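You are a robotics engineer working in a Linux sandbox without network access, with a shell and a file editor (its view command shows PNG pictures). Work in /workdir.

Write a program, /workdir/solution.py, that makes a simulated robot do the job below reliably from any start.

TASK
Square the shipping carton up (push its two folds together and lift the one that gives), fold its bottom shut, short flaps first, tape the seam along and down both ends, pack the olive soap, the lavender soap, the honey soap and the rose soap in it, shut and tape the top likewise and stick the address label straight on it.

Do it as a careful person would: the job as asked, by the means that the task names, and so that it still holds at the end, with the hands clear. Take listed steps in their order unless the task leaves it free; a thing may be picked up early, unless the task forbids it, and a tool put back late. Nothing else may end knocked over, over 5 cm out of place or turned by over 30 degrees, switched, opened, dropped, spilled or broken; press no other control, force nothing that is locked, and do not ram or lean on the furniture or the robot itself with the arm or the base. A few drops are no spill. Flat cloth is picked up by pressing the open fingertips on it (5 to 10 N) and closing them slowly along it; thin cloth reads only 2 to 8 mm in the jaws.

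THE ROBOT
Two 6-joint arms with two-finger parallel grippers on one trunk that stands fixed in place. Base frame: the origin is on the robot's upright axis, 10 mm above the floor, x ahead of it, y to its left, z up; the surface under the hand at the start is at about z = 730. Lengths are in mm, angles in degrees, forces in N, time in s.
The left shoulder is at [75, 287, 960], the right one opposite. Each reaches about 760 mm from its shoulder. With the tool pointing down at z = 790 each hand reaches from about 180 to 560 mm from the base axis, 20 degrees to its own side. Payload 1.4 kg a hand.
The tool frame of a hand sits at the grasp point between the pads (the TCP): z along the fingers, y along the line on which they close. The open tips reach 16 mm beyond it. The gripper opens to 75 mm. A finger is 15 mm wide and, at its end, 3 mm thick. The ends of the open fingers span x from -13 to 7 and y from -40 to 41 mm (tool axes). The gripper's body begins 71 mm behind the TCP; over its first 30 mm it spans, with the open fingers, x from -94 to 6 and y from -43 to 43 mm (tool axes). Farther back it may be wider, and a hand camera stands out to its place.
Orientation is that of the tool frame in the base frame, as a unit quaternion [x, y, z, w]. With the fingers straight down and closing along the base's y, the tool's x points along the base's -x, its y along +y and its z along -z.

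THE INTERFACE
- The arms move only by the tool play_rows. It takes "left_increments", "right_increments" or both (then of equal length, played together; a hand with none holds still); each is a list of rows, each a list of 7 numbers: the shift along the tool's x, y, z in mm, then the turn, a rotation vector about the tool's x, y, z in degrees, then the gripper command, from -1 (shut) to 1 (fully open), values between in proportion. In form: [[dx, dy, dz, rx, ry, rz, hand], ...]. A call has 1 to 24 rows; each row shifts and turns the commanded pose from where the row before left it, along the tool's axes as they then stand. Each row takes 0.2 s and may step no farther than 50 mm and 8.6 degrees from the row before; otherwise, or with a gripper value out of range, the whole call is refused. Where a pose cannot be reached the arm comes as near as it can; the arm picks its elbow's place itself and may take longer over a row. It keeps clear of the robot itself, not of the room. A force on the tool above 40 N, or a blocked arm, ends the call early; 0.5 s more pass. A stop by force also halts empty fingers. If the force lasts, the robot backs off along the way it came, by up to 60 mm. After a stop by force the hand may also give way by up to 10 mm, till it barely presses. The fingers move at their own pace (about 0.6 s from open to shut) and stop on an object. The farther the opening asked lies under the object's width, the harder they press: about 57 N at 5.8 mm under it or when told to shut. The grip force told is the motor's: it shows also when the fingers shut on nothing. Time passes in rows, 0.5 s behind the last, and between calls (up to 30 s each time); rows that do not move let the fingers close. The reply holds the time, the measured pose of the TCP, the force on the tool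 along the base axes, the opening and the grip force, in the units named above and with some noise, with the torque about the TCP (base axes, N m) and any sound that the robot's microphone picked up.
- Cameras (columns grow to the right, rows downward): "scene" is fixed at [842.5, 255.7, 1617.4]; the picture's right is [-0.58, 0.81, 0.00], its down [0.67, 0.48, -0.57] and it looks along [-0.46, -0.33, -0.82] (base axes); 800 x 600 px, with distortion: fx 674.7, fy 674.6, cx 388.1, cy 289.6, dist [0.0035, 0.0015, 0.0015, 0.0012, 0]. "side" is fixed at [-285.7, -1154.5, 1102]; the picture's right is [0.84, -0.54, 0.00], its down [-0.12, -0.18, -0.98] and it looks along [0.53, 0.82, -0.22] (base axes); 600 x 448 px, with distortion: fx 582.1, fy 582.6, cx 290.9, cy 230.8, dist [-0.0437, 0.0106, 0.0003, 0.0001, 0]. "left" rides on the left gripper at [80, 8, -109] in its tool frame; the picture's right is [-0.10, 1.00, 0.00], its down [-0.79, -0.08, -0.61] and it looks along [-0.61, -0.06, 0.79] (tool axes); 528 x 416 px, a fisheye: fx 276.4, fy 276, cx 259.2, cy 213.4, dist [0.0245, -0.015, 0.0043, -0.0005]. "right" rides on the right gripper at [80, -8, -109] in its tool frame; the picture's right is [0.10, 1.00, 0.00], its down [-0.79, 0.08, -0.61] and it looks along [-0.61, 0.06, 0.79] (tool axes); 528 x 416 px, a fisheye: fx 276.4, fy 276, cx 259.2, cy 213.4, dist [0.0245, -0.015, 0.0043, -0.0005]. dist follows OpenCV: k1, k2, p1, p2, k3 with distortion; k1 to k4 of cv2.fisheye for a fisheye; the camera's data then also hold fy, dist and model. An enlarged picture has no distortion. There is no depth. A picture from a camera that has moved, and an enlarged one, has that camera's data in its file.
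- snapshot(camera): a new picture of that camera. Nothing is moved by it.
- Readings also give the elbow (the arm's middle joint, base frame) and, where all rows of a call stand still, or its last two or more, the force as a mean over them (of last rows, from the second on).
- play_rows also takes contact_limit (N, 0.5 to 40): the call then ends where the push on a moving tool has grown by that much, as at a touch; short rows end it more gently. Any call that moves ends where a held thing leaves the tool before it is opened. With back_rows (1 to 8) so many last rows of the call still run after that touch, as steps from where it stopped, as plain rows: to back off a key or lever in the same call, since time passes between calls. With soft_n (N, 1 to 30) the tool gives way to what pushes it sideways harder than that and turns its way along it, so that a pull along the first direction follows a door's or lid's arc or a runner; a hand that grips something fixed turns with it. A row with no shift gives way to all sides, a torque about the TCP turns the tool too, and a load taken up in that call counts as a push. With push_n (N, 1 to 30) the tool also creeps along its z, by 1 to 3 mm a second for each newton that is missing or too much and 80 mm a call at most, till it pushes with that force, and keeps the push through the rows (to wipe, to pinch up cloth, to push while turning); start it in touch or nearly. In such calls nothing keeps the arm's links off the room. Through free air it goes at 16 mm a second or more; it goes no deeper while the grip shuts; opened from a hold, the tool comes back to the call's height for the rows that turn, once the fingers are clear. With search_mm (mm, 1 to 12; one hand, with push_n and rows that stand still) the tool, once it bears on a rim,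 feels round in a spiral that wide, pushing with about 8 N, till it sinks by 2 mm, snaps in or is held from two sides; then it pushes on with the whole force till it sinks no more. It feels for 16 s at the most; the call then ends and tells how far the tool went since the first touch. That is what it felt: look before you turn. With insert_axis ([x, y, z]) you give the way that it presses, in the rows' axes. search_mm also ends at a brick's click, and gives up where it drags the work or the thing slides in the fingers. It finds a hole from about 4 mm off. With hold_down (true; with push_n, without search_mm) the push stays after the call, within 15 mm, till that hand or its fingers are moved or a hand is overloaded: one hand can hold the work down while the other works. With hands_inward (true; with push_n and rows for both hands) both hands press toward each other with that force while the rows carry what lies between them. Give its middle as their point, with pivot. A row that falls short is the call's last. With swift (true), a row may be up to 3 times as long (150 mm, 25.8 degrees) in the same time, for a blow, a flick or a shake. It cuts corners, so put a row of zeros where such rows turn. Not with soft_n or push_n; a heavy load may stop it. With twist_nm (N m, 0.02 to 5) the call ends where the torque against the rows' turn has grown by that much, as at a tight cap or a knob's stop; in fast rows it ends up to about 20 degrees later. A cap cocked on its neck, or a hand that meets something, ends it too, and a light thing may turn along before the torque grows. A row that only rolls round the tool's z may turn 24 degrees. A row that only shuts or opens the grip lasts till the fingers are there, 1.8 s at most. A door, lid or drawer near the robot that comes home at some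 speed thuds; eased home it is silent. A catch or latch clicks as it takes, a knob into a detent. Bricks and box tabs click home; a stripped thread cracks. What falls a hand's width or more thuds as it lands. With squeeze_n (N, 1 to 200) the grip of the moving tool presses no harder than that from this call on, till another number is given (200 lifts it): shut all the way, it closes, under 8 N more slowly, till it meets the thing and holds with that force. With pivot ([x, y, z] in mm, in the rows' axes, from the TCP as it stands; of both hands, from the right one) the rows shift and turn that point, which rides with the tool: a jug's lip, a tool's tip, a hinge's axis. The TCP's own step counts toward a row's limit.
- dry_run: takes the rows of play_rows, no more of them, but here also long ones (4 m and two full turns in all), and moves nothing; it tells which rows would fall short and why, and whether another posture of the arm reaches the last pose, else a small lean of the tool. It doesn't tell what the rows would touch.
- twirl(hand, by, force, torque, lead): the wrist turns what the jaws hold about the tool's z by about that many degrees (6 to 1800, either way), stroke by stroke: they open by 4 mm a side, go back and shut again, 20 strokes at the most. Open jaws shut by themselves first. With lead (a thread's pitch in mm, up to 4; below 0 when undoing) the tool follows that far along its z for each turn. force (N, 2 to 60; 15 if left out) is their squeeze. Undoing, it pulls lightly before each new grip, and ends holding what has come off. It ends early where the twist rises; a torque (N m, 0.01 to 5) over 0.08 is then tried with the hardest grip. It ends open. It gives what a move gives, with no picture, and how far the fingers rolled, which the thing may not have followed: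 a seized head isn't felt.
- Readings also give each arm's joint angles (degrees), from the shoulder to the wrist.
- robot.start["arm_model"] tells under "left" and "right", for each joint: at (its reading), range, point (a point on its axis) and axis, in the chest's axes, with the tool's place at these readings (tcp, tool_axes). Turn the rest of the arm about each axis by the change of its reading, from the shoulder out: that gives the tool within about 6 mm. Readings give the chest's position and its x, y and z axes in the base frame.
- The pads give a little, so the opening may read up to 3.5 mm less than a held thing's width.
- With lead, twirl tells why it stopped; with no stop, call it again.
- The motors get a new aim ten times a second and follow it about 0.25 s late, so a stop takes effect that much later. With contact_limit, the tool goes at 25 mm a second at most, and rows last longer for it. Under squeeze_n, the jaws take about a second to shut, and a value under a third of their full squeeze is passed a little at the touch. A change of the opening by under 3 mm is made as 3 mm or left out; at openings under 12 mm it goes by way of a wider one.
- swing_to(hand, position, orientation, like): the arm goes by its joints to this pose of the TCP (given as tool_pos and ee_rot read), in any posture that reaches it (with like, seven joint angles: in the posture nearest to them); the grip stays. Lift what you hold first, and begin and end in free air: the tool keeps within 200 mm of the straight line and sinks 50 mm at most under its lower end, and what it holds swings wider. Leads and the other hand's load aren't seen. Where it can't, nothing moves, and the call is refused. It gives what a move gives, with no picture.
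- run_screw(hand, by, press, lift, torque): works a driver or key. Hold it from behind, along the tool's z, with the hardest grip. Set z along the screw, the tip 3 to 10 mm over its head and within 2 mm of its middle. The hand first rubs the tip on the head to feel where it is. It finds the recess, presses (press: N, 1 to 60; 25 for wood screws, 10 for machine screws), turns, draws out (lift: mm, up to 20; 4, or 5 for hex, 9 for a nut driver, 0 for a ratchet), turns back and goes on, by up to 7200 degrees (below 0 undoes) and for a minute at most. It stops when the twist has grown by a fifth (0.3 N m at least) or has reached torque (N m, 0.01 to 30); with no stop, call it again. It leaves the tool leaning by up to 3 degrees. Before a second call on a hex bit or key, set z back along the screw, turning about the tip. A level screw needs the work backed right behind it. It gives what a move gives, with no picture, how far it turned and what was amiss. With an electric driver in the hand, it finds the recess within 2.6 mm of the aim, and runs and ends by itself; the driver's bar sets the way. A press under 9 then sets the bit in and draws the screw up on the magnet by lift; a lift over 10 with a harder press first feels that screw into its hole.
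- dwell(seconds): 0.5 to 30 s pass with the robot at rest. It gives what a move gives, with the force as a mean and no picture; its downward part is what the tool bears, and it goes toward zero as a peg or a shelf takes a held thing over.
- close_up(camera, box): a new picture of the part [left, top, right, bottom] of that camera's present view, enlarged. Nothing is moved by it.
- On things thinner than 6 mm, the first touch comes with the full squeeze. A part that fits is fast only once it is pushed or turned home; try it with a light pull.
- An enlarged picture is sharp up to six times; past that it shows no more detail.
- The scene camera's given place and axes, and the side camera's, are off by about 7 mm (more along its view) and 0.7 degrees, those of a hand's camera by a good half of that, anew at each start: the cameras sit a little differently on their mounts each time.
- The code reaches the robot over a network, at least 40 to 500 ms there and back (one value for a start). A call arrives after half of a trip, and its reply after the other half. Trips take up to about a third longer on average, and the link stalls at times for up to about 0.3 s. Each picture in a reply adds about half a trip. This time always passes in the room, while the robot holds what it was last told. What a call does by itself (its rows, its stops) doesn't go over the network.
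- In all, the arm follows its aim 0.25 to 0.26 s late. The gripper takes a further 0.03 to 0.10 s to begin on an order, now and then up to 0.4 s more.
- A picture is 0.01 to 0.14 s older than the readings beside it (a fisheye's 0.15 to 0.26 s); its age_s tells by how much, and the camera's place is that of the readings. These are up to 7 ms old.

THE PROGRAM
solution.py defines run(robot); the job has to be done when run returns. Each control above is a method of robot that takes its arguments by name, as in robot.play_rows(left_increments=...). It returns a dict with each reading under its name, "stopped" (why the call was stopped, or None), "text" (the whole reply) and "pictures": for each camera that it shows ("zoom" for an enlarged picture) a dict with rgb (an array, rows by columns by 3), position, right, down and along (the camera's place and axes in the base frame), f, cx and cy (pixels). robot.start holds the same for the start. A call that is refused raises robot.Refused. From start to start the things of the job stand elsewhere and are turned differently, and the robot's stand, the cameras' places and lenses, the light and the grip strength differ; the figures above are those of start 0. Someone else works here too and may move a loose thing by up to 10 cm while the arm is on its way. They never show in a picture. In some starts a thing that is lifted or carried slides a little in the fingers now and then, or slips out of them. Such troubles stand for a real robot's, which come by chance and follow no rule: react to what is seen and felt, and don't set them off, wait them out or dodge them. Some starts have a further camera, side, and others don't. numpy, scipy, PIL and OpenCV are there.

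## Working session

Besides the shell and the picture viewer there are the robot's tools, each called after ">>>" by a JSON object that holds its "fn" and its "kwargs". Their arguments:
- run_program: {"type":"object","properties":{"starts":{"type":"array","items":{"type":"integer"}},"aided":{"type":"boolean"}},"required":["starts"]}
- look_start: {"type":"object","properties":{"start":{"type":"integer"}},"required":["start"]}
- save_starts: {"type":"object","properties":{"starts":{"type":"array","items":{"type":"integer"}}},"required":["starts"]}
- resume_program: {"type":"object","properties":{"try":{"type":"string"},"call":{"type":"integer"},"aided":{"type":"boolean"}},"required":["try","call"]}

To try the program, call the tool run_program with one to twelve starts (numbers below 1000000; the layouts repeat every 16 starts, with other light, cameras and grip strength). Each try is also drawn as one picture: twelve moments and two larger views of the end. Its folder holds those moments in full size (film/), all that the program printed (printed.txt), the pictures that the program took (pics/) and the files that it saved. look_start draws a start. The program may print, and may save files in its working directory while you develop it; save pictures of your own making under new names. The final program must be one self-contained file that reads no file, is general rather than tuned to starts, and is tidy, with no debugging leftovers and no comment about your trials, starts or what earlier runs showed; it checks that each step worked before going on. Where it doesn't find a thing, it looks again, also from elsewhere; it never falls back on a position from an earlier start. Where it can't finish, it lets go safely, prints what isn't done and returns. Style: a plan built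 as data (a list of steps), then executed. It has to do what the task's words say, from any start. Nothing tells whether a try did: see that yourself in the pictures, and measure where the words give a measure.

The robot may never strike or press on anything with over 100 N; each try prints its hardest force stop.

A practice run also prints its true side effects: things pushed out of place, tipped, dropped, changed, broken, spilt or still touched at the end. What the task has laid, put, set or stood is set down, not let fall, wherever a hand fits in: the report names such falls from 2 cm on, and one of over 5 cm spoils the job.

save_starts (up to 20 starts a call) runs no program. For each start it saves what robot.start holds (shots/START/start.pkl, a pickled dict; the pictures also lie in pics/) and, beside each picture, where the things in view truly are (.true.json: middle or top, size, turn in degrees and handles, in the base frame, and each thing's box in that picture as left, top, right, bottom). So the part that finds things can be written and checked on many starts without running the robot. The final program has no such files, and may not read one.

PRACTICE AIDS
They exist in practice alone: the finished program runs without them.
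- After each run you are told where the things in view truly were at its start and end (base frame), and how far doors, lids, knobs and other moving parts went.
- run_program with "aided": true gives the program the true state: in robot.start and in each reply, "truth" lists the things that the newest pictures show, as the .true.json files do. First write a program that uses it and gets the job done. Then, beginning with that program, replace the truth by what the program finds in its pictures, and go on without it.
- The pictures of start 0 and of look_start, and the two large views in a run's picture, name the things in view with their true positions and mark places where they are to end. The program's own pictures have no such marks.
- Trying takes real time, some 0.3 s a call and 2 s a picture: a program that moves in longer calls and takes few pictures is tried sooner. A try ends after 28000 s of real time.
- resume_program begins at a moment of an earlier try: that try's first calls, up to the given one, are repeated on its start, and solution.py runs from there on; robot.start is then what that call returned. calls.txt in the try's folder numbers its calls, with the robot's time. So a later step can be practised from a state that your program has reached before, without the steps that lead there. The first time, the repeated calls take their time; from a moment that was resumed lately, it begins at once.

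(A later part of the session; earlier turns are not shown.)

```bash
cd /workdir && cat src/a_kin.py src/ab_room.py src/b_rig.py
```

```text
import math
import numpy as np
import cv2
from scipy.spatial.transform import Rotation
from scipy.optimize import least_squares
from scipy.sparse.csgraph import dijkstra

X, Y, Z = np.eye(3)
SIDES = ("left", "right")
OTHER = {"left": "right", "right": "left"}


def vec(*a):
    return np.array(a, float)


def unit(v):
    v = np.asarray(v, float)
    return v / np.linalg.norm(v)


def rotv(v):
    """Rotation matrix of a rotation vector in degrees."""
    return cv2.Rodrigues(np.radians(np.asarray(v, float)))[0]


def logr(R):
    return Rotation.from_matrix(R).as_rotvec(degrees=True)


def pose(p=(0, 0, 0), R=None):
    T = np.eye(4)
    T[:3, 3] = p
    if R is not None:
        T[:3, :3] = R
    return T


def shift(x=0.0, y=0.0, z=0.0):
    return pose((x, y, z))


def turn(axis, angle, about=(0, 0, 0)):
    R = rotv(np.asarray(axis, float) * angle)
    return pose(about - R @ np.asarray(about, float), R)


def inv(T):
    return pose(-T[:3, :3].T @ T[:3, 3], T[:3, :3].T)


def apply(T, p):
    return np.asarray(p, float) @ T[:3, :3].T + T[:3, 3]


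def axes(z, y):
    """Tool axes with the fingers along z that close as nearly as can be along y."""
    z = unit(z)
    x = unit(np.cross(y, z))
    return np.column_stack([x, np.cross(z, x), z])


def blend(A, B, s):
    R = A[:3, :3] @ rotv(s * logr(A[:3, :3].T @ B[:3, :3]))
    return pose(A[:3, 3] + s * (B[:3, 3] - A[:3, 3]), R)


def apart(A, B):
    """Distance and angle between two poses."""
    return np.linalg.norm(A[:3, 3] - B[:3, 3]), np.linalg.norm(logr(A[:3, :3].T @ B[:3, :3]))


def wrap(a, period=360.0):
    return (a + period / 2) % period - period / 2


def heading(v):
    return math.degrees(math.atan2(v[1], v[0]))


def sn(angle):
    return math.sin(math.radians(angle))


def cs(angle):
    return math.cos(math.radians(angle))


def level(angle):
    return vec(cs(angle), sn(angle), 0)


def down(yaw=0.0):
    return axes(-Z, level(yaw + 90))


TIP = (0, 0, 16)


def touching(p, R, own=TIP):
    """The tool pose with these axes that has one of the tool's own points at p."""
    return pose(p - R @ vec(*own), R)


ARM_BASE = {"left": vec(60, 300, 960), "right": vec(60, -300, 960)}
LINKS = np.array([[20, 0, 0], [0, 0, 264], [-60, 0, 245], [0, 0, 74], [0, 0, 0], [44, 0, 166.3]], float)
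JOINT_AXES = np.array([Z, Y, Y, Y, -X, Z])
JOINT_LOW = vec(-148, -88, 2, -88, -88, -118)
JOINT_HIGH = vec(148, 118, 175, 88, 88, 118)


def joints_read(side, reading):
    q = reading[side + "_joint angles"]
    s = 1 if side == "right" else -1
    return vec(s * q[0], q[1], q[3], q[4], s * (90 - q[5]), s * q[6])


def joints_told(side, q):
    s = 1 if side == "right" else -1
    return [float(v) for v in (s * q[0], q[1], 0, q[2], q[3], 90 - s * q[4], s * q[5])]


def hinge(axis, angles):
    """Rotation matrices about one axis, for an array of angles in degrees."""
    a = np.radians(angles)[..., None, None]
    K = np.array([[0, -axis[2], axis[1]], [axis[2], 0, -axis[0]], [-axis[1], axis[0], 0]])
    return np.eye(3) + np.sin(a) * K + (1 - np.cos(a)) * (K @ K)


def chain(side, q):
    """Frames at the six joints (after their turn) and at the tool, for one or many sets of joint angles."""
    q = np.asarray(q, float)
    frames = np.tile(np.eye(4), (7, *q.shape[:-1], 1, 1))
    p, R = ARM_BASE[side], np.eye(3)
    for j in range(7):
        if j < 6:
            R = R @ hinge(JOINT_AXES[j], q[..., j])
        frames[j, ..., :3, :3], frames[j, ..., :3, 3] = R, p
        p = p + R @ LINKS[min(j, 5)]
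    return frames


def forward(side, q):
    return chain(side, q)[6]


def inverse(side, T):
    """Joint angles for one or many tool poses, and how far they stay inside their ranges (negative: out of reach)."""
    R = T[..., :3, :3]
    w = T[..., :3, 3] - R @ LINKS[5] - ARM_BASE[side]
    q1 = np.degrees(np.arctan2(w[..., 1], w[..., 0]))
    R = hinge(Z, -q1) @ R
    q5 = np.degrees(np.arcsin(np.clip(R[..., 1, 2], -1, 1)))
    pitch = (np.arctan2(R[..., 0, 2], R[..., 2, 2]) + 0.5) % (2 * np.pi) - 0.5
    r = np.hypot(w[..., 0], w[..., 1]) - 20 - 74 * np.sin(pitch)
    h = w[..., 2] - 74 * np.cos(pitch)
    d, a, b = np.hypot(r, h), 264.0, math.hypot(245, 60)
    bend = np.arccos(np.clip((d * d - a * a - b * b) / (2 * a * b), -1, 1))
    q2 = np.degrees(np.arctan2(r, h) - np.arctan2(b * np.sin(bend), a + b * np.cos(bend)))
    q3 = np.degrees(bend + math.atan2(60, 245))
    pitch = np.degrees(pitch)
    R = hinge(X, q5) @ hinge(Y, -pitch) @ R
    q = np.stack([q1, q2, q3, pitch - q2 - q3, q5, np.degrees(np.arctan2(R[..., 1, 0], R[..., 0, 0]))], axis=-1)
    return q, np.minimum(np.minimum(q - JOINT_LOW, JOINT_HIGH - q).min(-1), (a + b - d - 8) / 2)


LINK_MASS = vec(0.15, 1.47, 0.98, 0.47, 0.40, 0.75)
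LINK_MIDDLE = np.array([[10, 0, 0], [0, 0, 132], [-54, 0, 122], [0, 0, 55], [-35, 0, 3], [0, 0, 75]], float)
JOINT_GIVE = vec(0, 0.1, 0.1, 0.4, 0.4, 0.4)


def sag(side, q):
    """Degrees by which the joints yield to the arm's weight, unseen by the motors."""
    frames = chain(side, q)
    middles = np.array([apply(T, m) for T, m in zip(frames, LINK_MIDDLE)])
    torque = np.zeros(6)
    for j in range(6):
        arm = LINK_MASS[j:] @ (middles[j:] - frames[j][:3, 3])
        torque[j] = 9.81e-3 * vec(-arm[1], arm[0], 0) @ frames[j][:3, :3] @ JOINT_AXES[j]
    return JOINT_GIVE * torque


JOINT_STIFFNESS = vec(260, 200, 280, 8.5, 9, 8)


def lean(side, T, loads):
    """The pose to ask for so that the soft joints leave the tool at T, exerting forces at points of its own."""
    q = inverse(side, T)[0]
    frames = chain(side, q)[:6]
    turning = np.einsum("jab,jb->ja", frames[:, :3, :3], JOINT_AXES)
    torque = sum(np.cross(turning, apply(T, at) - frames[:, :3, 3]) @ force for force, at in loads) / 1000
    return forward(side, np.clip(q + np.degrees(torque / JOINT_STIFFNESS), JOINT_LOW, JOINT_HIGH))


# ---------------------------------------------------------------- keeping clear

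class Trouble(Exception):
    """A step did not come out as it should."""


def block(place, low, high):
    """A solid box, given by two opposite corners in the axes of a pose."""
    low, high = vec(*low), vec(*high)
    return inv(place @ pose((low + high) / 2)), np.abs(high - low) / 2


BEAM = block(np.eye(4), (-100, -440, 700), (140, 440, 895))
NO_LOAD = np.zeros((0, 4))
FINGER = np.array([(6, 3, 16), (-6, 3, 16), (6, 6, 0), (-19, 6, 0), (6, 12, -16), (-14, 12, -16), (-34, 12, -16),
                   (7, 20, -33), (-20, 20, -33), (-52, 20, -33), (8, 28, -50), (-18, 28, -50), (-44, 28, -50),
                   (-72, 26, -44), (-94, 28, -52)], float)  # x, thickness, z
FINGERS = np.array([(x, s * y, z, 0) for x, thickness, z in FINGER for y in (0, thickness) for s in (-1, 1)])
PALM = np.array([(x, y, z, 0) for x in (-94, -68, -42, -16, 9) for y in (-43, 43) for z in (-68, -87)]
                + [(-44, 0, z, 30) for z in (-105, -135, -170)] + [(x, 0, -123, 9) for x in (5, 25, 45, 65)]
                + [(-78, 0, -90, 18), (-5, 0, -75, 14), (86, 0, -121, 22)], float)  # balls: x, y, z, radius
ARM = [(1, (0, 0, 90, 40)), (1, (0, 0, 180, 40)), (2, (0, 0, 0, 55)), (2, (-60, 0, 40, 40)), (2, (-60, 0, 95, 35)),
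       (2, (-60, 0, 145, 35)), (2, (-60, 0, 195, 35)), (3, (0, 30, 0, 38)), (3, (0, -30, 0, 38)),
       (3, (-62, 0, 74, 40)), (3, (-62, 0, 50, 38))]  # joint, ball
FIST = np.array([(0, 0, 0, 25), (-20, 0, -35, 42), (-20, 0, -70, 50), (-65, 0, -70, 50), (-44, 0, -120, 35),
                 (-44, 0, -165, 35), (35, 0, -123, 15), (86, 0, -121, 22)], float)


def placed(side, q, own):
    """Centres and radii of the arm's balls and of those that ride with the tool, at one or many postures."""
    frames = chain(side, q)
    tool = own[..., :3] @ np.swapaxes(frames[6][..., :3, :3], -1, -2) + frames[6][..., None, :3, 3]
    arm = np.stack([frames[j][..., :3, :3] @ ball[:3] + frames[j][..., :3, 3] for j, ball in ARM], axis=-2)
    return np.concatenate([tool, arm], axis=-2), np.r_[own.reshape(-1, *own.shape[-2:])[0, :, 3], [ball[3] for _, ball in ARM]]


def bulk(side, q, load=NO_LOAD):
    return placed(side, q, np.vstack([FIST, load]))


def distance(points, solids):
    """How far points lie outside the nearest of the solids (negative: inside)."""
    least = np.full(np.shape(points)[:-1], 999.0)
    for inside, half in solids:
        d = np.abs(apply(inside, points)) - half
        least = np.minimum(least, np.linalg.norm(np.maximum(d, 0), axis=-1) + np.minimum(d.max(-1), 0))
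    return least


class Room:
    """The obstacles round one arm."""

    def __init__(self, table, solids, other=None):
        self.table, self.solids, self.other = table, solids, other

    def clearance(self, side, q, opening=0.0, load=NO_LOAD):
        own = np.vstack([FINGERS, PALM, load])
        spread = np.zeros(own.shape)
        spread[:len(FINGERS), 1] = np.resize((-0.5, 0.5), len(FINGERS))
        points, radii = placed(side, q, own + np.multiply.outer(opening, spread))
        least = (distance(points, self.solids) - radii).min(-1)
        # The table's height is known better than the rest, and the fingertips may touch it.
        least = np.minimum(least, 3 * (points[..., 16:, 2] - radii[16:] - self.table).min(-1))
        if self.other is not None:
            points, radii = bulk(side, q, load)
            gaps = np.linalg.norm(points[..., None, :] - self.other[0], axis=-1) - self.other[1] - radii[:, None]
            least = np.minimum(least, gaps.min((-1, -2)))
        return least

    def ease(self, side, paths, opening=0.0, load=NO_LOAD):
        """A mark for each path, from its least clearance and joint margin; one over zero can be gone."""
        q, margin = inverse(side, np.asarray(paths))
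        marks = 1.5 * margin.min(-1)
        fit = marks > 0
        if fit.any():
            both = np.stack([marks[fit], self.clearance(side, q[fit], opening, load).min(-1)])
            marks[fit] = np.minimum(both, 25).min(0) + 0.02 * np.minimum(both, 50).sum(0)
        return marks

    def choose(self, side, paths, what, opening=0.0, load=NO_LOAD, dislike=0.0):
        """The easiest of some paths."""
        marks = self.ease(side, paths, opening, load)
        if marks.max() < 1:
            raise Trouble(f"the {side} hand has no clear way to {what}")
        return np.asarray(paths)[np.where(marks < 1, -999, marks - dislike).argmax()]

    def route(self, side, start, end, opening, load):
        """Poses to go through by the joints, from one pose to another."""
        ends = [start, end]
        near = [shift(0, 0, up) @ T @ shift(0, 0, -back) for T in ends for up, back in
                ((0, 60), (0, 130), (70, 0), (150, 0), (240, 0), (100, 80))]
        q, margin = inverse(side, np.array(ends + near))
        high = [(a, *rest) for a in (q[0, 0], q[1, 0], 0) for rest in ((-5, 85, 55, 0, 0), (-25, 115, 45, 0, 0))]
        raised = [np.clip(a - lift, JOINT_LOW + 5, JOINT_HIGH - 5) for a in q[:2]
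                  for lift in (vec(0, 15, 0, 0, 0, 0), vec(0, 35, 0, 0, 0, 0))]
        nodes = np.vstack([q[:2], q[2:][margin[2:] > 5], high, raised])
        wanted = min(25, self.clearance(side, q[:2], opening, load).min() - 1)
        costs = np.abs((nodes[:, None] - nodes) * (1.5, 1.5, 1, 1, 1, 1)).max(-1) + 8
        least = np.full(costs.shape, np.nan)
        while True:
            before = dijkstra(costs, indices=0, return_predecessors=True)[1]
            way = [1]
            while way[0] != 0:
                way.insert(0, before[way[0]])
            untried = [(a, b) for a, b in zip(way, way[1:]) if np.isnan(least[a, b])]
            if not untried:
                break
            for a, b in untried:
                steps = np.linspace(nodes[a], nodes[b], int(costs[a, b] / 2))
                least[a, b] = self.clearance(side, steps, opening, load).min()
                costs[a, b] += 20 * max(0, wanted - least[a, b]) + 1000 * (least[a, b] < min(wanted, 2) - 3)
        if least[way[:-1], way[1:]].min() < min(wanted, 2) - 3:
            raise Trouble(f"the {side} hand finds no clear way")
        return forward(side, nodes[way[1:]])


# ---------------------------------------------------------------- the robot

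def camera_pose(picture):
    R = np.column_stack([picture["right"], picture["down"], picture["along"]])
    return pose(picture["position"], Rotation.from_matrix(R).as_matrix())


class View:
    """A picture together with the place and lens of its camera."""

    def __init__(self, picture, place):
        self.rgb = np.ascontiguousarray(picture["rgb"])
        self.place = place
        self.focal = vec(picture["f"], picture.get("fy", picture["f"]))
        self.centre = vec(picture["cx"], picture["cy"])
        self.fisheye = picture.get("model") == "fisheye"
        self.dist = picture.get("dist")

    def stretch(self, t):
        k = self.dist
        return 1 + t**2 * (k[0] + t**2 * (k[1] + t**2 * (k[2] + t**2 * k[3])))

    def project(self, points):
        p = apply(inv(self.place), points)
        if self.fisheye:
            r = np.maximum(np.hypot(p[..., 0], p[..., 1]), 1e-9)
            t = np.minimum(np.arctan2(r, p[..., 2]), 1.7)
            scale = t * self.stretch(t) / r
        else:
            scale = 1 / np.maximum(p[..., 2], 1.0)
        return p[..., :2] * scale[..., None] * self.focal + self.centre

    def own_rays(self, pixels):
        a = (np.asarray(pixels, float) - self.centre) / self.focal
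        r = np.maximum(np.linalg.norm(a, axis=-1, keepdims=True), 1e-9)
        t = np.arctan(r)
        if self.fisheye:
            for _ in range(8):
                t = r / self.stretch(t)
        return np.concatenate([a / r * np.sin(t), np.cos(t)], axis=-1)

    def rays(self, pixels):
        return self.own_rays(pixels) @ self.place[:3, :3].T

    def on_level(self, pixels, z):
        d = self.rays(pixels)
        return self.place[:3, 3] + d * (z - self.place[2, 3]) / np.minimum(d[..., 2:], -1e-3)

    def sample(self, points, image=None):
        """Colours (or another layer's values) seen at a 2-D array of points; zero outside the picture."""
        uv = self.project(points).astype(np.float32)
        return cv2.remap(self.rgb if image is None else image, uv[..., 0], uv[..., 1], cv2.INTER_LINEAR)


class Hand:
    """One arm: what it was last told, and how its true pose differs from the motors' readings."""

    def __init__(self, side, reading):
        self.side = side
        self.offsets = np.zeros(6)
        self.mount = None
        self.mount_error = np.eye(4)
        self.note(reading)
        self.aim = self.read
        self.pressing_at = None
        self.opening = self.width
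        self.load = NO_LOAD
        self.burden = (np.zeros(3), TIP)

    def note(self, reading):
        side = self.side
        self.joints = joints_read(side, reading)
        self.read = forward(side, self.joints)
        self.read[:3, 3] = reading[side + "_tool_pos"]
        self.force = vec(*reading.get(side + "_mean force", reading[side + "_wrist_force"]))
        self.moment = vec(*reading[side + "_moment"])
        self.width = reading[side + "_gripper_width"]

    def to_true(self, T):
        q = inverse(self.side, T)[0] + self.offsets
        return forward(self.side, q + sag(self.side, q))

    def to_read(self, T):
        q = inverse(self.side, T)[0]
        return forward(self.side, np.clip(q - sag(self.side, q) - self.offsets, JOINT_LOW + 0.5, JOINT_HIGH - 0.5))

    @property
    def pose(self):
        return self.to_true(self.read)

    @property
    def goal(self):
        return self.to_true(self.aim) if self.pressing_at is None else self.pressing_at


class Rig:
    """Moves the hands through true poses, round what is known to stand on the table, and takes pictures."""

    def __init__(self, robot):
        self.robot = robot
        self.hands = {side: Hand(side, robot.start) for side in SIDES}
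        self.reply = robot.start
        self.table = 740.0
        self.things = {}

    def __getitem__(self, side):
        return self.hands[side]

    def note(self, reply):
        self.reply = reply
        for hand in self.hands.values():
            hand.note(reply)

    def solids(self, *without):
        return [BEAM] + [solid for name, own in self.things.items() if name not in without for solid in own]

    def room(self, side, *without, more=()):
        """What one hand has to keep clear of: the table, the things on it and the other arm."""
        other = self[OTHER[side]]
        return Room(self.table, self.solids(*without) + list(more), bulk(other.side, other.joints, other.load))

    def move(self, paths, speed=150.0, spin=40.0, push=None, opening=None, **options):
        """Take each hand through its poses (mm and degrees a second), exerting the forces in push on the way
        and coming gradually to a new opening.

        Tells why it stopped early, if so."""
        paths = {side: np.reshape(path, (-1, 4, 4)) for side, path in paths.items()}
        for side, path in paths.items():
            hand = self[side]
            hand.pressing_at = path[-1]
            forces, at = (push or {}).get(side, (np.zeros(3), TIP))
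            paths[side] = [lean(side, T, [(F, at), hand.burden])
                           for T, F in zip(path, np.broadcast_to(forces, (len(path), 3)))]
        aims = {side: [self[side].aim] for side in paths}
        for k in range(max(map(len, paths.values()))):
            legs = {side: (aims[side][-1], self[side].to_read(path[min(k, len(path) - 1)]))
                    for side, path in paths.items()}
            spans = np.array([apart(*leg) for leg in legs.values()])
            n = max(1, math.ceil((spans / (0.2 * min(speed, 240), 0.2 * min(spin, 42))).max()))
            for side, leg in legs.items():
                aims[side] += [blend(*leg, (i + 1) / n) for i in range(n)]
        n = len(aims[side]) - 1
        change = {side: 0 if opening is None else (opening - self[side].opening) / n for side in paths}
        for first in range(0, n, 24):
            parts = {side: aims[side][first:first + 25] for side in paths}
            rows = {side + "_increments": [self.row(side, A, B, change[side]) for A, B in zip(part, part[1:])]
                    for side, part in parts.items()}
            self.note(self.robot.play_rows(**rows, **options))
            stopped = self.reply["stopped"]
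            for side, part in parts.items():
                hand = self[side]
                if not stopped:
                    hand.aim = part[-1]
                else:
                    hand.aim = self.nearest(part, hand.read) if "contact_limit" in options else hand.read
                    hand.pressing_at = None
            if stopped:
                return stopped
        return None

    def row(self, side, A, B, wider=0.0):
        step = inv(A) @ B
        self[side].opening += wider
        grip = np.clip(self[side].opening / 37.5 - 1, -1, 1)
        return [float(v) for v in (*step[:3, 3], *logr(step[:3, :3]), grip)]

    @staticmethod
    def nearest(part, T):
        between = [blend(A, B, s) for A, B in zip(part, part[1:]) for s in np.linspace(0, 1, 12)]
        return min(between, key=lambda A: sum(apart(A, T)))

    def swing(self, goals, **options):
        """Go through the poses by the joints."""
        stages = {side: inverse(side, np.array([self[side].goal, *np.reshape(T, (-1, 4, 4))]))[0]
                  for side, T in goals.items()}
        paths = {side: [] for side in goals}
        for k in range(min(map(len, stages.values())) - 1):
            n, worst = 1, 1.0
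            while worst >= 1:
                n = math.ceil(n * worst)
                legs = {side: forward(side, np.linspace(q[k], q[k + 1], n + 1)) for side, q in stages.items()}
                worst = max((vec(*apart(A, B)) / (45, 8)).max() for leg in legs.values() for A, B in zip(leg, leg[1:]))
            for side, leg in legs.items():
                paths[side] += list(leg[1:])
        return self.move(paths, **{"speed": 240, "spin": 42, **options})

    def travel(self, side, T, *without, **options):
        """Go to a pose by a way that is clear."""
        hand = self[side]
        way = self.room(side, *without).route(side, hand.goal, T, max(hand.opening, hand.width), hand.load)
        return self.swing({side: way}, **options)

    def ease_off(self, *sides):
        self.move({side: self[side].goal for side in sides}, speed=80)

    def grip(self, openings, squeeze=200):
        for side, opening in openings.items():
            self[side].opening = opening
        rows = {side + "_increments": [self.row(side, np.eye(4), np.eye(4))] * 2 for side in openings}
        self.note(self.robot.play_rows(**rows, squeeze_n=squeeze))

    def rest(self, seconds=0.5):
        self.note(self.robot.dwell(seconds=seconds))

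    def look(self, side, box=None):
        if box is None:
            picture = self.robot.snapshot(camera=side)["pictures"][side]
        else:
            picture = self.robot.close_up(camera=side, box=[int(v) for v in box])["pictures"]["zoom"]
        hand = self[side]
        read = camera_pose(picture) @ inv(hand.mount)
        view = View(picture, hand.to_true(read) @ hand.mount @ hand.mount_error)
        view.side, view.read = side, read
        return view
```

```bash
cd /workdir && cat src/c_cal.py src/f_flaps.py src/g_tape.py dev/base.py dev/help.py
```

```text
# ---------------------------------------------------------------- self-calibration

SURVEY_JOINTS = [  # the right arm's; the left one mirrors them
    (-5, -12, 118, 72, 0, 0), (-30, 5, 95, 70, 25, -45), (-28, 20, 85, 70, 35, -95), (-5, 22, 95, 35, 0, -60),
    (22, 5, 125, 5, -5, -15), (28, -18, 150, -15, -35, 20), (15, -25, 130, 20, -45, 60), (20, 12, 90, 60, -40, 95),
    (25, 20, 90, 68, -10, 50), (10, -10, 125, 60, 25, 10), (-15, -20, 150, 5, 45, -30), (0, -25, 120, 50, 10, 0),
]


def survey_pose(side, q):
    return forward(side, vec(*q) * (1 if side == "right" else vec(-1, 1, 1, 1, -1, -1)))


def own_hand_mask(view, mount):
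    """Pixels of a hand camera that are not taken up by that hand."""
    mask = np.full(view.rgb.shape[:2], 255, np.uint8)
    tool = view.place @ inv(mount)
    blocks = [[(x, y, z) for x, z in ((10, -66), (-100, -66), (10, -105), (-100, -105), (-5, -200), (-90, -200))
               for y in (a, a + 20)] for a in range(-90, 90, 20)]
    for s in (-1, 1):
        blocks.append([(x, s * y, z) for x, y, z in ((10, 33, 22), (10, 45, 22), (-16, 33, 22), (-16, 45, 22),
                                                     (0, 33, -75), (0, 85, -75), (-85, 33, -75), (-85, 85, -75))])
    for block in blocks:
        cv2.fillConvexPoly(mask, cv2.convexHull(view.project(apply(tool, block)).astype(np.int32)), 0)
    v, u = np.indices(mask.shape)
    mask[np.hypot(u - view.centre[0], v - view.centre[1]) > 1.05 * view.focal[0]] = 0
    return mask


def features(view, mount):
    grey = cv2.cvtColor(view.rgb, cv2.COLOR_RGB2GRAY)
    points, marks = cv2.SIFT_create(1500, contrastThreshold=0.02).detectAndCompute(grey, own_hand_mask(view, mount))
    if len(points) < 2:
        return np.zeros((2, 3)), np.zeros((2, 128), np.float32)
    return view.own_rays(np.array([p.pt for p in points]) - 0.25), np.sqrt(marks / marks.sum(1, keepdims=True))


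def match(first, second):
    likeness = first[1] @ second[1].T
    rows = np.arange(len(likeness))
    best = likeness.argmax(1)
    mutual = likeness.argmax(0)[best] == rows
    top = likeness[rows, best]
    likeness[rows, best] = 0
    good = mutual & (1 - top < 0.5 * (1 - likeness.max(1)))
    return first[0][good], second[0][best[good]]


def grid(xs, ys, z):
    return np.stack([*np.meshgrid(xs, ys, indexing="ij"), np.full((len(xs), len(ys)), float(z))], axis=-1)


def peak(scores):
    """Place of the highest score, to a fraction of a cell; None if it lies on the border."""
    i, j = np.unravel_index(scores.argmax(), scores.shape)
    if not (0 < i < scores.shape[0] - 1 and 0 < j < scores.shape[1] - 1):
        return None
    fine = [(a - c) / (2 * (a - 2 * b + c) - 1e-9) for a, b, c in (scores[i - 1:i + 2, j], scores[i, j - 1:j + 2])]
    return vec(i, j) + fine


def table_matches(rig, views, height):
    """Patches of the bare table's mottling that two views have in common."""
    cell, half, reach = 2.5, 10, 8
    points = grid(np.arange(120, 900, cell), np.arange(-850, 650, cell), height)
    spots = [(i, j) for i in range(20, len(points) - 20, 14) for j in range(20, points.shape[1] - 20, 14)]
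    grains, bare = [], []
    for view in views:
        rgb = view.sample(points).astype(np.float32)
        light = np.log(rgb.sum(2) + 15)
        grain = cv2.GaussianBlur(light, (0, 0), 0.8) - cv2.GaussianBlur(light, (0, 0), 3)
        away = points - view.place[:3, 3]
        plain = ((view.sample(points, own_hand_mask(view, rig[view.side].mount)) == 255) & (np.abs(grain) < 0.08)
                 & (rgb[..., 0] < 1.25 * rgb[..., 2]) & (np.hypot(away[..., 0], away[..., 1]) < -1.6 * away[..., 2]))
        grains.append(grain * plain)
        bare.append(cv2.erode(plain.astype(np.uint8), np.ones((2 * half + 5,) * 2)))
    found = []
    for i, j in spots:
        seeing = [k for k in range(len(views)) if bare[k][i, j]]
        seeing.sort(key=lambda k: np.linalg.norm(views[k].place[:3, 3] - points[i, j]))
        for n, b in enumerate(seeing[1:]):
            a, wide = seeing[n // 2], half + reach
            scores = cv2.matchTemplate(grains[b][i - wide:i + wide + 1, j - wide:j + wide + 1],
                                       grains[a][i - half:i + half + 1, j - half:j + half + 1], cv2.TM_CCOEFF_NORMED)
            at = peak(scores)
            if at is not None and scores.max() > 0.55:
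                ends = (points[i, j], points[i, j] + cell * np.append(at - reach, 0))
                found.append((a, b, *(unit(apply(inv(views[k].place), p))[None] for k, p in zip((a, b), ends))))
    return found


def stack_matches(pairs):
    first, second = (np.concatenate([np.full(len(p[2]), p[k]) for p in pairs]) for k in (0, 1))
    return first, second, np.concatenate([p[2] for p in pairs]), np.concatenate([p[3] for p in pairs])


def ray_misses(places, others, matches, height):
    """By how many pixels matched rays fail to meet: anywhere, or on the level of the given height."""
    A, B = places[matches[0]], others[matches[1]]
    a, b = np.einsum("nij,nj->ni", A[:, :3, :3], matches[2]), np.einsum("nij,nj->ni", B[:, :3, :3], matches[3])
    base = A[:, :3, 3] - B[:, :3, 3]
    if height is None:
        na, nb = np.cross(base, a), np.cross(base, b)
        return (276 * (na * b).sum(1) / np.sqrt((na**2).sum(1) + (nb**2).sum(1) + 1e-9))[:, None]
    la, lb = (height - A[:, 2, 3:]) / a[:, 2:], (height - B[:, 2, 3:]) / b[:, 2:]
    return 276 * (base + a * la - b * lb)[:, :2] / np.hypot(la, lb)


def calibrate(rig, views, height):
    """Find the joints' zero errors, the cameras' seats and the table's height that make all pictures agree."""
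    found = [features(view, rig[view.side].mount) for view in views]
    pairs = [(i, j, *match(found[i], found[j])) for i in range(len(views)) for j in range(i)]
    sets = [(stack_matches([(i, j, a[::1 + len(a) // 60], b[::1 + len(a) // 60]) for i, j, a, b in pairs]), False)]
    n = len(views)
    arm = np.array([SIDES.index(view.side) for view in views])
    joints = [inverse(view.side, view.read)[0] for view in views]
    joints = [q + sag(view.side, q) for view, q in zip(views, joints)]
    # Unknowns: six zero errors and a seat for each arm, the play of the joints in each view, the table's height.
    spread = np.r_[np.tile([1.5, 0.7, 0.7, 2, 2, 2, 2.5, 2.5, 4, 0.4, 0.4, 0.4], 2), np.full(6 * n, 0.1), 30]
    prior = 1 / spread**2
    share = np.zeros((12 * n + 1, len(spread)))
    for k in range(n):
        share[12 * k:12 * k + 12, 12 * arm[k]:12 * arm[k] + 12] = np.eye(12)
        share[12 * k:12 * k + 6, 24 + 6 * k:30 + 6 * k] = np.eye(6)
    share[-1, -1] = 1

    def places(errors):
        return np.array([forward(view.side, q + e[:6]) @ rig[view.side].mount @ pose(e[6:9], rotv(e[9:]))
                         for view, q, e in zip(views, joints, errors)])

    def improve(x, scale):
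        errors = (share @ x)[:-1].reshape(n, 12)
        now, nudged = places(errors), [places(errors + 0.01 * d) for d in np.eye(12)]
        normal, pull = np.zeros((12 * n + 1,) * 2), np.zeros(12 * n + 1)
        for matches, on_table in sets:
            z = height + x[-1] if on_table else None
            miss = ray_misses(now, now, matches, z)
            moved = [ray_misses(P, now, matches, z) for P in nudged] + [ray_misses(now, P, matches, z) for P in nudged]
            moved.append(ray_misses(now, now, matches, z + 0.01) if on_table else miss)
            slopes = (np.stack(moved, axis=-1) - miss[..., None]) / 0.01
            weighted = slopes / (1 + (miss**2).sum(1) / scale**2)[:, None, None]
            pair = matches[0] * n + matches[1]
            for p in np.unique(pair):
                own = np.r_[12 * (p // n) + np.arange(12), 12 * (p % n) + np.arange(12), 12 * n]
                w = weighted[pair == p].reshape(-1, 25).T
                normal[np.ix_(own, own)] += w @ slopes[pair == p].reshape(-1, 25)
                pull[own] += w @ miss[pair == p].ravel()
        x = x - np.linalg.solve(share.T @ normal @ share + np.diag(prior), share.T @ pull + prior * x)
        for view, place in zip(views, places((share @ x)[:-1].reshape(n, 12))):
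            view.place = place
        return x

    x = np.zeros(len(spread))
    for scale in (20, 12, 8, 5, 3, 2, 1, 1):
        x = improve(x, scale)
    for scales in ((6, 3, 1.5, 1), (1, 0.7, 0.7)):
        sets[1:] = [(stack_matches(table_matches(rig, views, height + x[-1])), True)]
        for scale in scales:
            x = improve(x, scale)
    for side, values in zip(SIDES, x[:24].reshape(2, 12)):
        rig[side].offsets = values[:6]
        rig[side].mount_error = pose(values[6:9], rotv(values[9:]))
    now = np.array([view.place for view in views])
    return height + x[-1], len(sets[1][0][0]), np.median(np.abs(ray_misses(now, now, sets[1][0], height + x[-1])))


def survey(rig):
    for side in SIDES:
        rig[side].mount = inv(rig[side].read) @ camera_pose(rig.robot.snapshot(camera=side)["pictures"][side])
    views = []
    for q in SURVEY_JOINTS:
        rig.swing({side: survey_pose(side, q) for side in SIDES})
        rig.rest()
        for side in SIDES:
            view = rig.look(side)
            view.seat = inv(rig[side].read) @ view.read @ rig[side].mount
            views.append(view)
    for side in SIDES:
        own = [view for view in views if view.side == side]
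        seats = np.array([view.seat for view in own])
        mount = pose(seats[:, :3, 3].mean(0), Rotation.from_matrix(seats[:, :3, :3]).mean().as_matrix())
        for view in own:
            view.read = view.read @ rig[side].mount @ inv(mount)
        rig[side].mount = mount
    return views, calibrate(rig, views, 740)


# ---------------------------------------------------------------- the standing carton and its flaps
# Its frame lies on the table under its middle, x along the seam. Flaps 0 to 3 stand at +x, +y, -x and -y.

def flap_frame(box, k, rim):
    """The middle of a flap's crease, x inward and z up; rim is the height of the long flaps' creases."""
    return box @ turn(Z, 180 + 90 * k) @ (shift(-75, 0, rim) if k % 2 else shift(-110, 0, rim - 4))


def carton_solids(box, rim, angles):
    return [block(box, (-114, -79, 0), (114, 79, rim))] + [
        block(flap_frame(box, k, rim) @ turn(Y, angle), (-6, -half, 0), (2, half, 75))
        for k, (angle, half) in enumerate(zip(angles, (72, 107) * 2))]


def on_flap(flap, roll, place, tilt, angle, lean_in, opening, reach=52):
    """The tool with its outer fingertip on the outer face of a flap that is folded to an angle."""
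    R = flap[:3, :3] @ rotv(Y * lean_in) @ rotv(X * tilt) @ axes(-Z, roll * X)
    return touching(apply(flap @ turn(Y, angle), (-4, place, reach)), R, (0, -roll * opening / 2, 16))


def bend_path(flap, roll, place, tilt, first, bent):
    """Take an upright flap by its faces and turn it about its crease, which does not shove the light carton aside."""
    astride = flap @ turn(Y, first, (-2, 0, 62)) @ inv(flap) @ on_flap(flap, roll, place, tilt, 0, 0, 4)
    return [astride @ shift(0, 0, -45), astride] + [
        on_flap(flap, roll, place, tilt, a, a, 4) for a in np.linspace(first, bent, 6)]


def bear_path(flap, roll, place, tilt, last_tilt, bent, end):
    """Open and right the hand, while its outer fingertip bears the bent flap on down."""
    return [on_flap(flap, roll, place, *stage) for stage in np.linspace((tilt, bent + 3, bent, 14), (last_tilt, end, 0, 46), 7)]


def push_path(flap, roll, place, tilt, lean_in, angles):
    """Push a flap over with the shut fingertips."""
    poses = [on_flap(flap, roll, place, tilt, a, min(lean_in, 100 - a), -4, 58) for a in angles]
    return [shift(0, 0, 40) @ poses[0]] + poses


def crease_path(flap, roll, place, tilt, lean_in):
    """Come down astride a folded flap and its wall, and press the two together."""
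    R = flap[:3, :3] @ rotv(Y * lean_in) @ rotv(X * tilt) @ axes(-Z, roll * X)
    return [touching(apply(flap, (x, place, z)), R) for x, z in ((22, 50), (22, -8), (16, -26), (6, -26))]


ATTITUDES = np.array([rotv(Z * way) @ rotv(Y * -tilt) @ rotv(Z * (roll - way)) @ down()
                      for tilt in range(12, 76, 8) for way in range(0, 360, 15) for roll in range(0, 360, 15)])

RAMP = ((0, 0, 7.5), (12, 0, 7), (26, 2, 5.5), (40, 6, 4.5), (55, 11, 4), (68, 15, 4))  # flap angle, hand's turn, force


def ramp_push(flap, end, strength):
    """The forces that a flap takes along such a way."""
    stages = [(0, 0)] * 2 + [(force, 14) for *_, force in RAMP] + [(5, 90 - a) for a in np.linspace(80, end, 3)]
    return np.array([flap[:3, :3] @ rotv(Y * -slant) @ -Z * force * strength for force, slant in stages])


def ramp_paths(flap, places, end):
    """Ways to fold a flap by its top edge under a sloping side of the shut fingers.

    The push is so steep that the light carton stays put."""
    corners = FINGERS[:28, :3] @ np.swapaxes(ATTITUDES, 1, 2)
    tips = corners[np.arange(len(corners)), (corners[:, :8] @ vec(sn(25), 0, -cs(25))).argmax(1)]
    behind = corners[:, 8:] - tips[:, None]
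    slopes = np.degrees(np.arctan2(behind[..., 2], behind[..., 0]))
    paths = []
    for k in np.flatnonzero(np.abs(slopes.min(1) - 27) < 4):
        ramp = behind[k, slopes[k].argmin()]
        ramp = 17 * ramp / math.hypot(ramp[0], ramp[2])
        path = [pose(rotv(Y * a) @ (-4, 0, 75), rotv(Y * flatter)) @ pose(-tips[k] - ramp, ATTITUDES[k])
                for a, flatter, _ in RAMP]
        path += [pose(rotv(Y * a) @ (-4, -ramp[1], 57), rotv(Y * flatter)) @ pose(-tips[k], ATTITUDES[k])
                 for a, flatter in np.linspace((80, 15), (end, 0), 3)]
        path = np.array([shift(0, 0, up) @ path[0] for up in (40, 8)] + path)
        paths += [flap @ shift(0, place, 0) @ path for place in places]
    return np.array(paths)


def wedge_poses(box, rim, across):
    """Poses that hold both short flaps down, one with the fingertips and one with the heel of the fingers."""
    poses = []
    for tilt in (33,):
        for roll in (-12, -6, 0, 6, 12):
            for skew in (-16, -8, 0, 8, 16):
                R = rotv(Z * skew) @ rotv(X * roll) @ rotv(Y * tilt) @ down()
                tip, heel = R @ (-6, 0, 16), R @ (-94, 0, -52)
                paths = [box @ pose(vec(0, y, rim - 2) - (*(tip + heel)[:2] / 2, heel[2]), R) for y in across]
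                poses += paths
    return np.array(poses)


# ---------------------------------------------------------------- the tape gun
# Its frame lies on the table under the handle's middle, x toward the roller.

ROLLER = vec(221, -39, 29)
ROLLER_RADIUS = 12.5
GUN_BALLS = np.array([(x, 0, 29, 20) for x in (-60, -25, 10, 45)] + [(195, -20, 29, 32)]
                     + [(114.5 + 30 * cs(a), 22.5 + 30 * sn(a), 29, 36) for a in range(0, 360, 60)])


def gun_grasp(tilt):
    """The tool's pose in the gun's frame."""
    return pose((32, 0, 25), rotv(Y * -tilt) @ axes(-Z, -Y))


def gun_at(box, x, z, pitch):
    """The gun with its roller's middle over the seam, set to be drawn toward -x; at pitch 0 its handle is upright."""
    return box @ touching(vec(x, 0, z), rotv(Y * -pitch) @ axes(-Y, X), ROLLER)

import pickle, time, os, sys, traceback
np.set_printoptions(precision=1, suppress=True, linewidth=200)
_LOG = open('log.txt', 'w') if not os.environ.get('OFFLINE') else sys.stdout
def log(*a):
    print(*a, file=_LOG); _LOG.flush()

class Spy:
    """dev wrapper: counts calls, keeps truth, saves debug pictures"""
    def __init__(s, robot):
        s.r=robot; s.start=robot.start; s.Refused=robot.Refused; s.n=0; s.T={}; s.k=0; s.cams={}; s.see(robot.start)
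    def see(s,r):
        for t in r.get('truth',[]): s.T[t['name'].replace('shipping carton','').strip() or 'front wall']=dict(t,n=s.n)
    def __getattr__(s,name):
        def call(**kw):
            s.n+=1; r=getattr(s.r,name)(**kw); s.see(r)
            if name in('play_rows','dwell'):
                extra=[l for l in r['text'].split('\n') if not l.startswith(('left_','right_','chest','time_s','left joints','right joints','stops so far'))]
                if extra: log(f'  [{s.n}]',' / '.join(extra).replace('the force on the tool changed by as much as was asked','touch').split('; the commanded pose')[0][:150])
            return r
        return call
    def zoom(s, cam, p, size, tag=''):
        if cam not in s.cams: s.cams[cam] = s.start['pictures'][cam] if cam in s.start['pictures'] else s.snapshot(camera=cam)['pictures'][cam]
        c = s.cams[cam]; d = np.asarray(p) - c['position']; z = d @ c['along']
        u, v = c['cx'] + c['f'] * (d @ c['right'])/z, c['cy'] + c['f'] * (d @ c['down'])/z; r = c['f'] * size / z / 2
        H,W=c['rgb'].shape[:2]; r=min(r,W/2-2); u=np.clip(u,r,W-r); v=np.clip(v,.75*r,H-.75*r)
        s.save(s.close_up(camera=cam,box=[int(a) for a in (u - r, v - .75 * r, u + r, v + .75 * r)])['pictures']['zoom']['rgb'],cam+'_'+tag)
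    def save(s,rgb,tag):
        cv2.imwrite(f'{s.k:03d}_{tag}.png',rgb[...,::-1]); s.k+=1
    def carton(s, tag=''):
        f=s.T.get('front wall',{}); g=lambda n:f"{s.T[n]['now']:.0f}" if n in s.T and s.T[n]['n']>=s.n-1 else '?'
        log('  T',tag, *([I(f['centre']), f['yaw'], f['tilt']] if f.get('n',-9)>=s.n-1 else []),'W',g('left wall'),g('back wall'),*[e[0]+' '+','.join(g(f'{k} {e} flap') for k in ('left','right','front','back')) for e in ('bottom','top')])
def I(v): return ','.join(str(int(round(a))) for a in v)
def show(rig,tag,hs=SIDES):
    log(f'[{rig.robot.n}]',tag,*[f"|{h[0]} {I(rig[h].pose[:3,3])} e{I(rig[h].read[:3,3]-rig[h].aim[:3,3])} {apart(rig[h].read,rig[h].aim)[1]:.0f}d F{I(rig[h].force)} M{I(rig[h].moment*100)} w{rig[h].width}" for h in ([hs] if isinstance(hs,str) else hs)])
def keep(rig,name,**more):
    rig.rest()
    pickle.dump(dict(hands={h:vars(rig[h]) for h in SIDES},table=rig.table,things=rig.things,T=rig.robot.T,cams=rig.robot.cams,n=rig.robot.n,**more),open(name+'.pkl','wb')); log('KEPT',name,'at call',rig.robot.n)
def load(robot,path):
    d=pickle.load(open('/workdir/runs/'+path+'.pkl','rb')); spy=Spy(robot); spy.T={**d['T'],**spy.T}; spy.n=d['n']; spy.cams=d['cams']; rig=Rig(spy)
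    for h in SIDES: vars(rig[h]).update(d['hands'][h])
    rig.table=d.get('table',733); rig.things=d.get('things',{})
    return rig,spy,d
tip=touching
def true_things(rig):
    for n,t in rig.robot.T.items():
        if 'soap' in n or 'feeder' in n:
            s=vec(*t['size'])/2; rig.things[n]=[block(pose(t['centre'],rotv(Z*t['yaw'])),-s,s)]
def box_frame(spy,zt=733):
    f=spy.T['front wall']; new=lambda n:spy.T[n]['n']>=spy.n-1
    a,b=('front wall','back wall') if new('back wall') and new('front wall') else ('left wall','right wall')
    if not (new(a) and new(b)): log('  STALE')
    c=(vec(*spy.T[a]['centre'])+spy.T[b]['centre'])/2
    return pose((c[0],c[1],zt),rotv(Z*f['yaw']))

import itertools
def pinch(rig,h,P):
    rig[h].opening=40; rig.travel(h,P[0]); rig.move({h:P[1]},speed=80); rig.grip({h:0})
def unpinch(rig,h):
    rig.grip({h:30}); rig.move({h:rig[h].goal@shift(0,0,-50)})
def fold(rig,h,P):
    rig[h].opening=0; rig.travel(h,P[0]); rig.move({h:P[1:8]},speed=60); see(rig,'half',h); rig.move({h:P[8:]},speed=60)
def see(rig,t,h=SIDES): rig.rest(); show(rig,t,h); rig.robot.zoom('scene',(400,-90,910),450); rig.robot.carton()
def ready(rig,h): rig.travel(h,survey_pose(h,(0,-10,110,65,0,0)))
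def ch(rig,h,P,o=0,more=(),names=None):
    m=rig.room(h,'carton',more=more).ease(h,P,o); i=np.where(m<1,m-99,m-np.linspace(0,3,len(P))).argmax(); log('  choose',i,names[i] if names else '',round(m[i],1),(m>1).sum(),'of',len(m)); ch.i=i; assert m[i]>0
    return np.array(P[i])
def tr(rig,t='',h=SIDES):
    show(rig,t,h)
    if not globals().get('OFFLINE'): rig.robot.close_up(camera='scene',box=[100,100,500,400]); rig.robot.carton()
def pick(rig,h,P,more,n=None,o=0,dislike=0):
    m=rig.room(h,'carton',more=more).ease(h,P[:,:n],o); i=(np.minimum(m,18)+0.1*m-dislike-8*P[:,0,2,2]).argmax(); T=P[i,0]; log('  pick',round(m[i],1),(m>10).sum(),'of',len(m),'z',I(T[:3,2]*100),'x',I(T[:3,0]*100)); assert m[i]>0
    return P[i]
```

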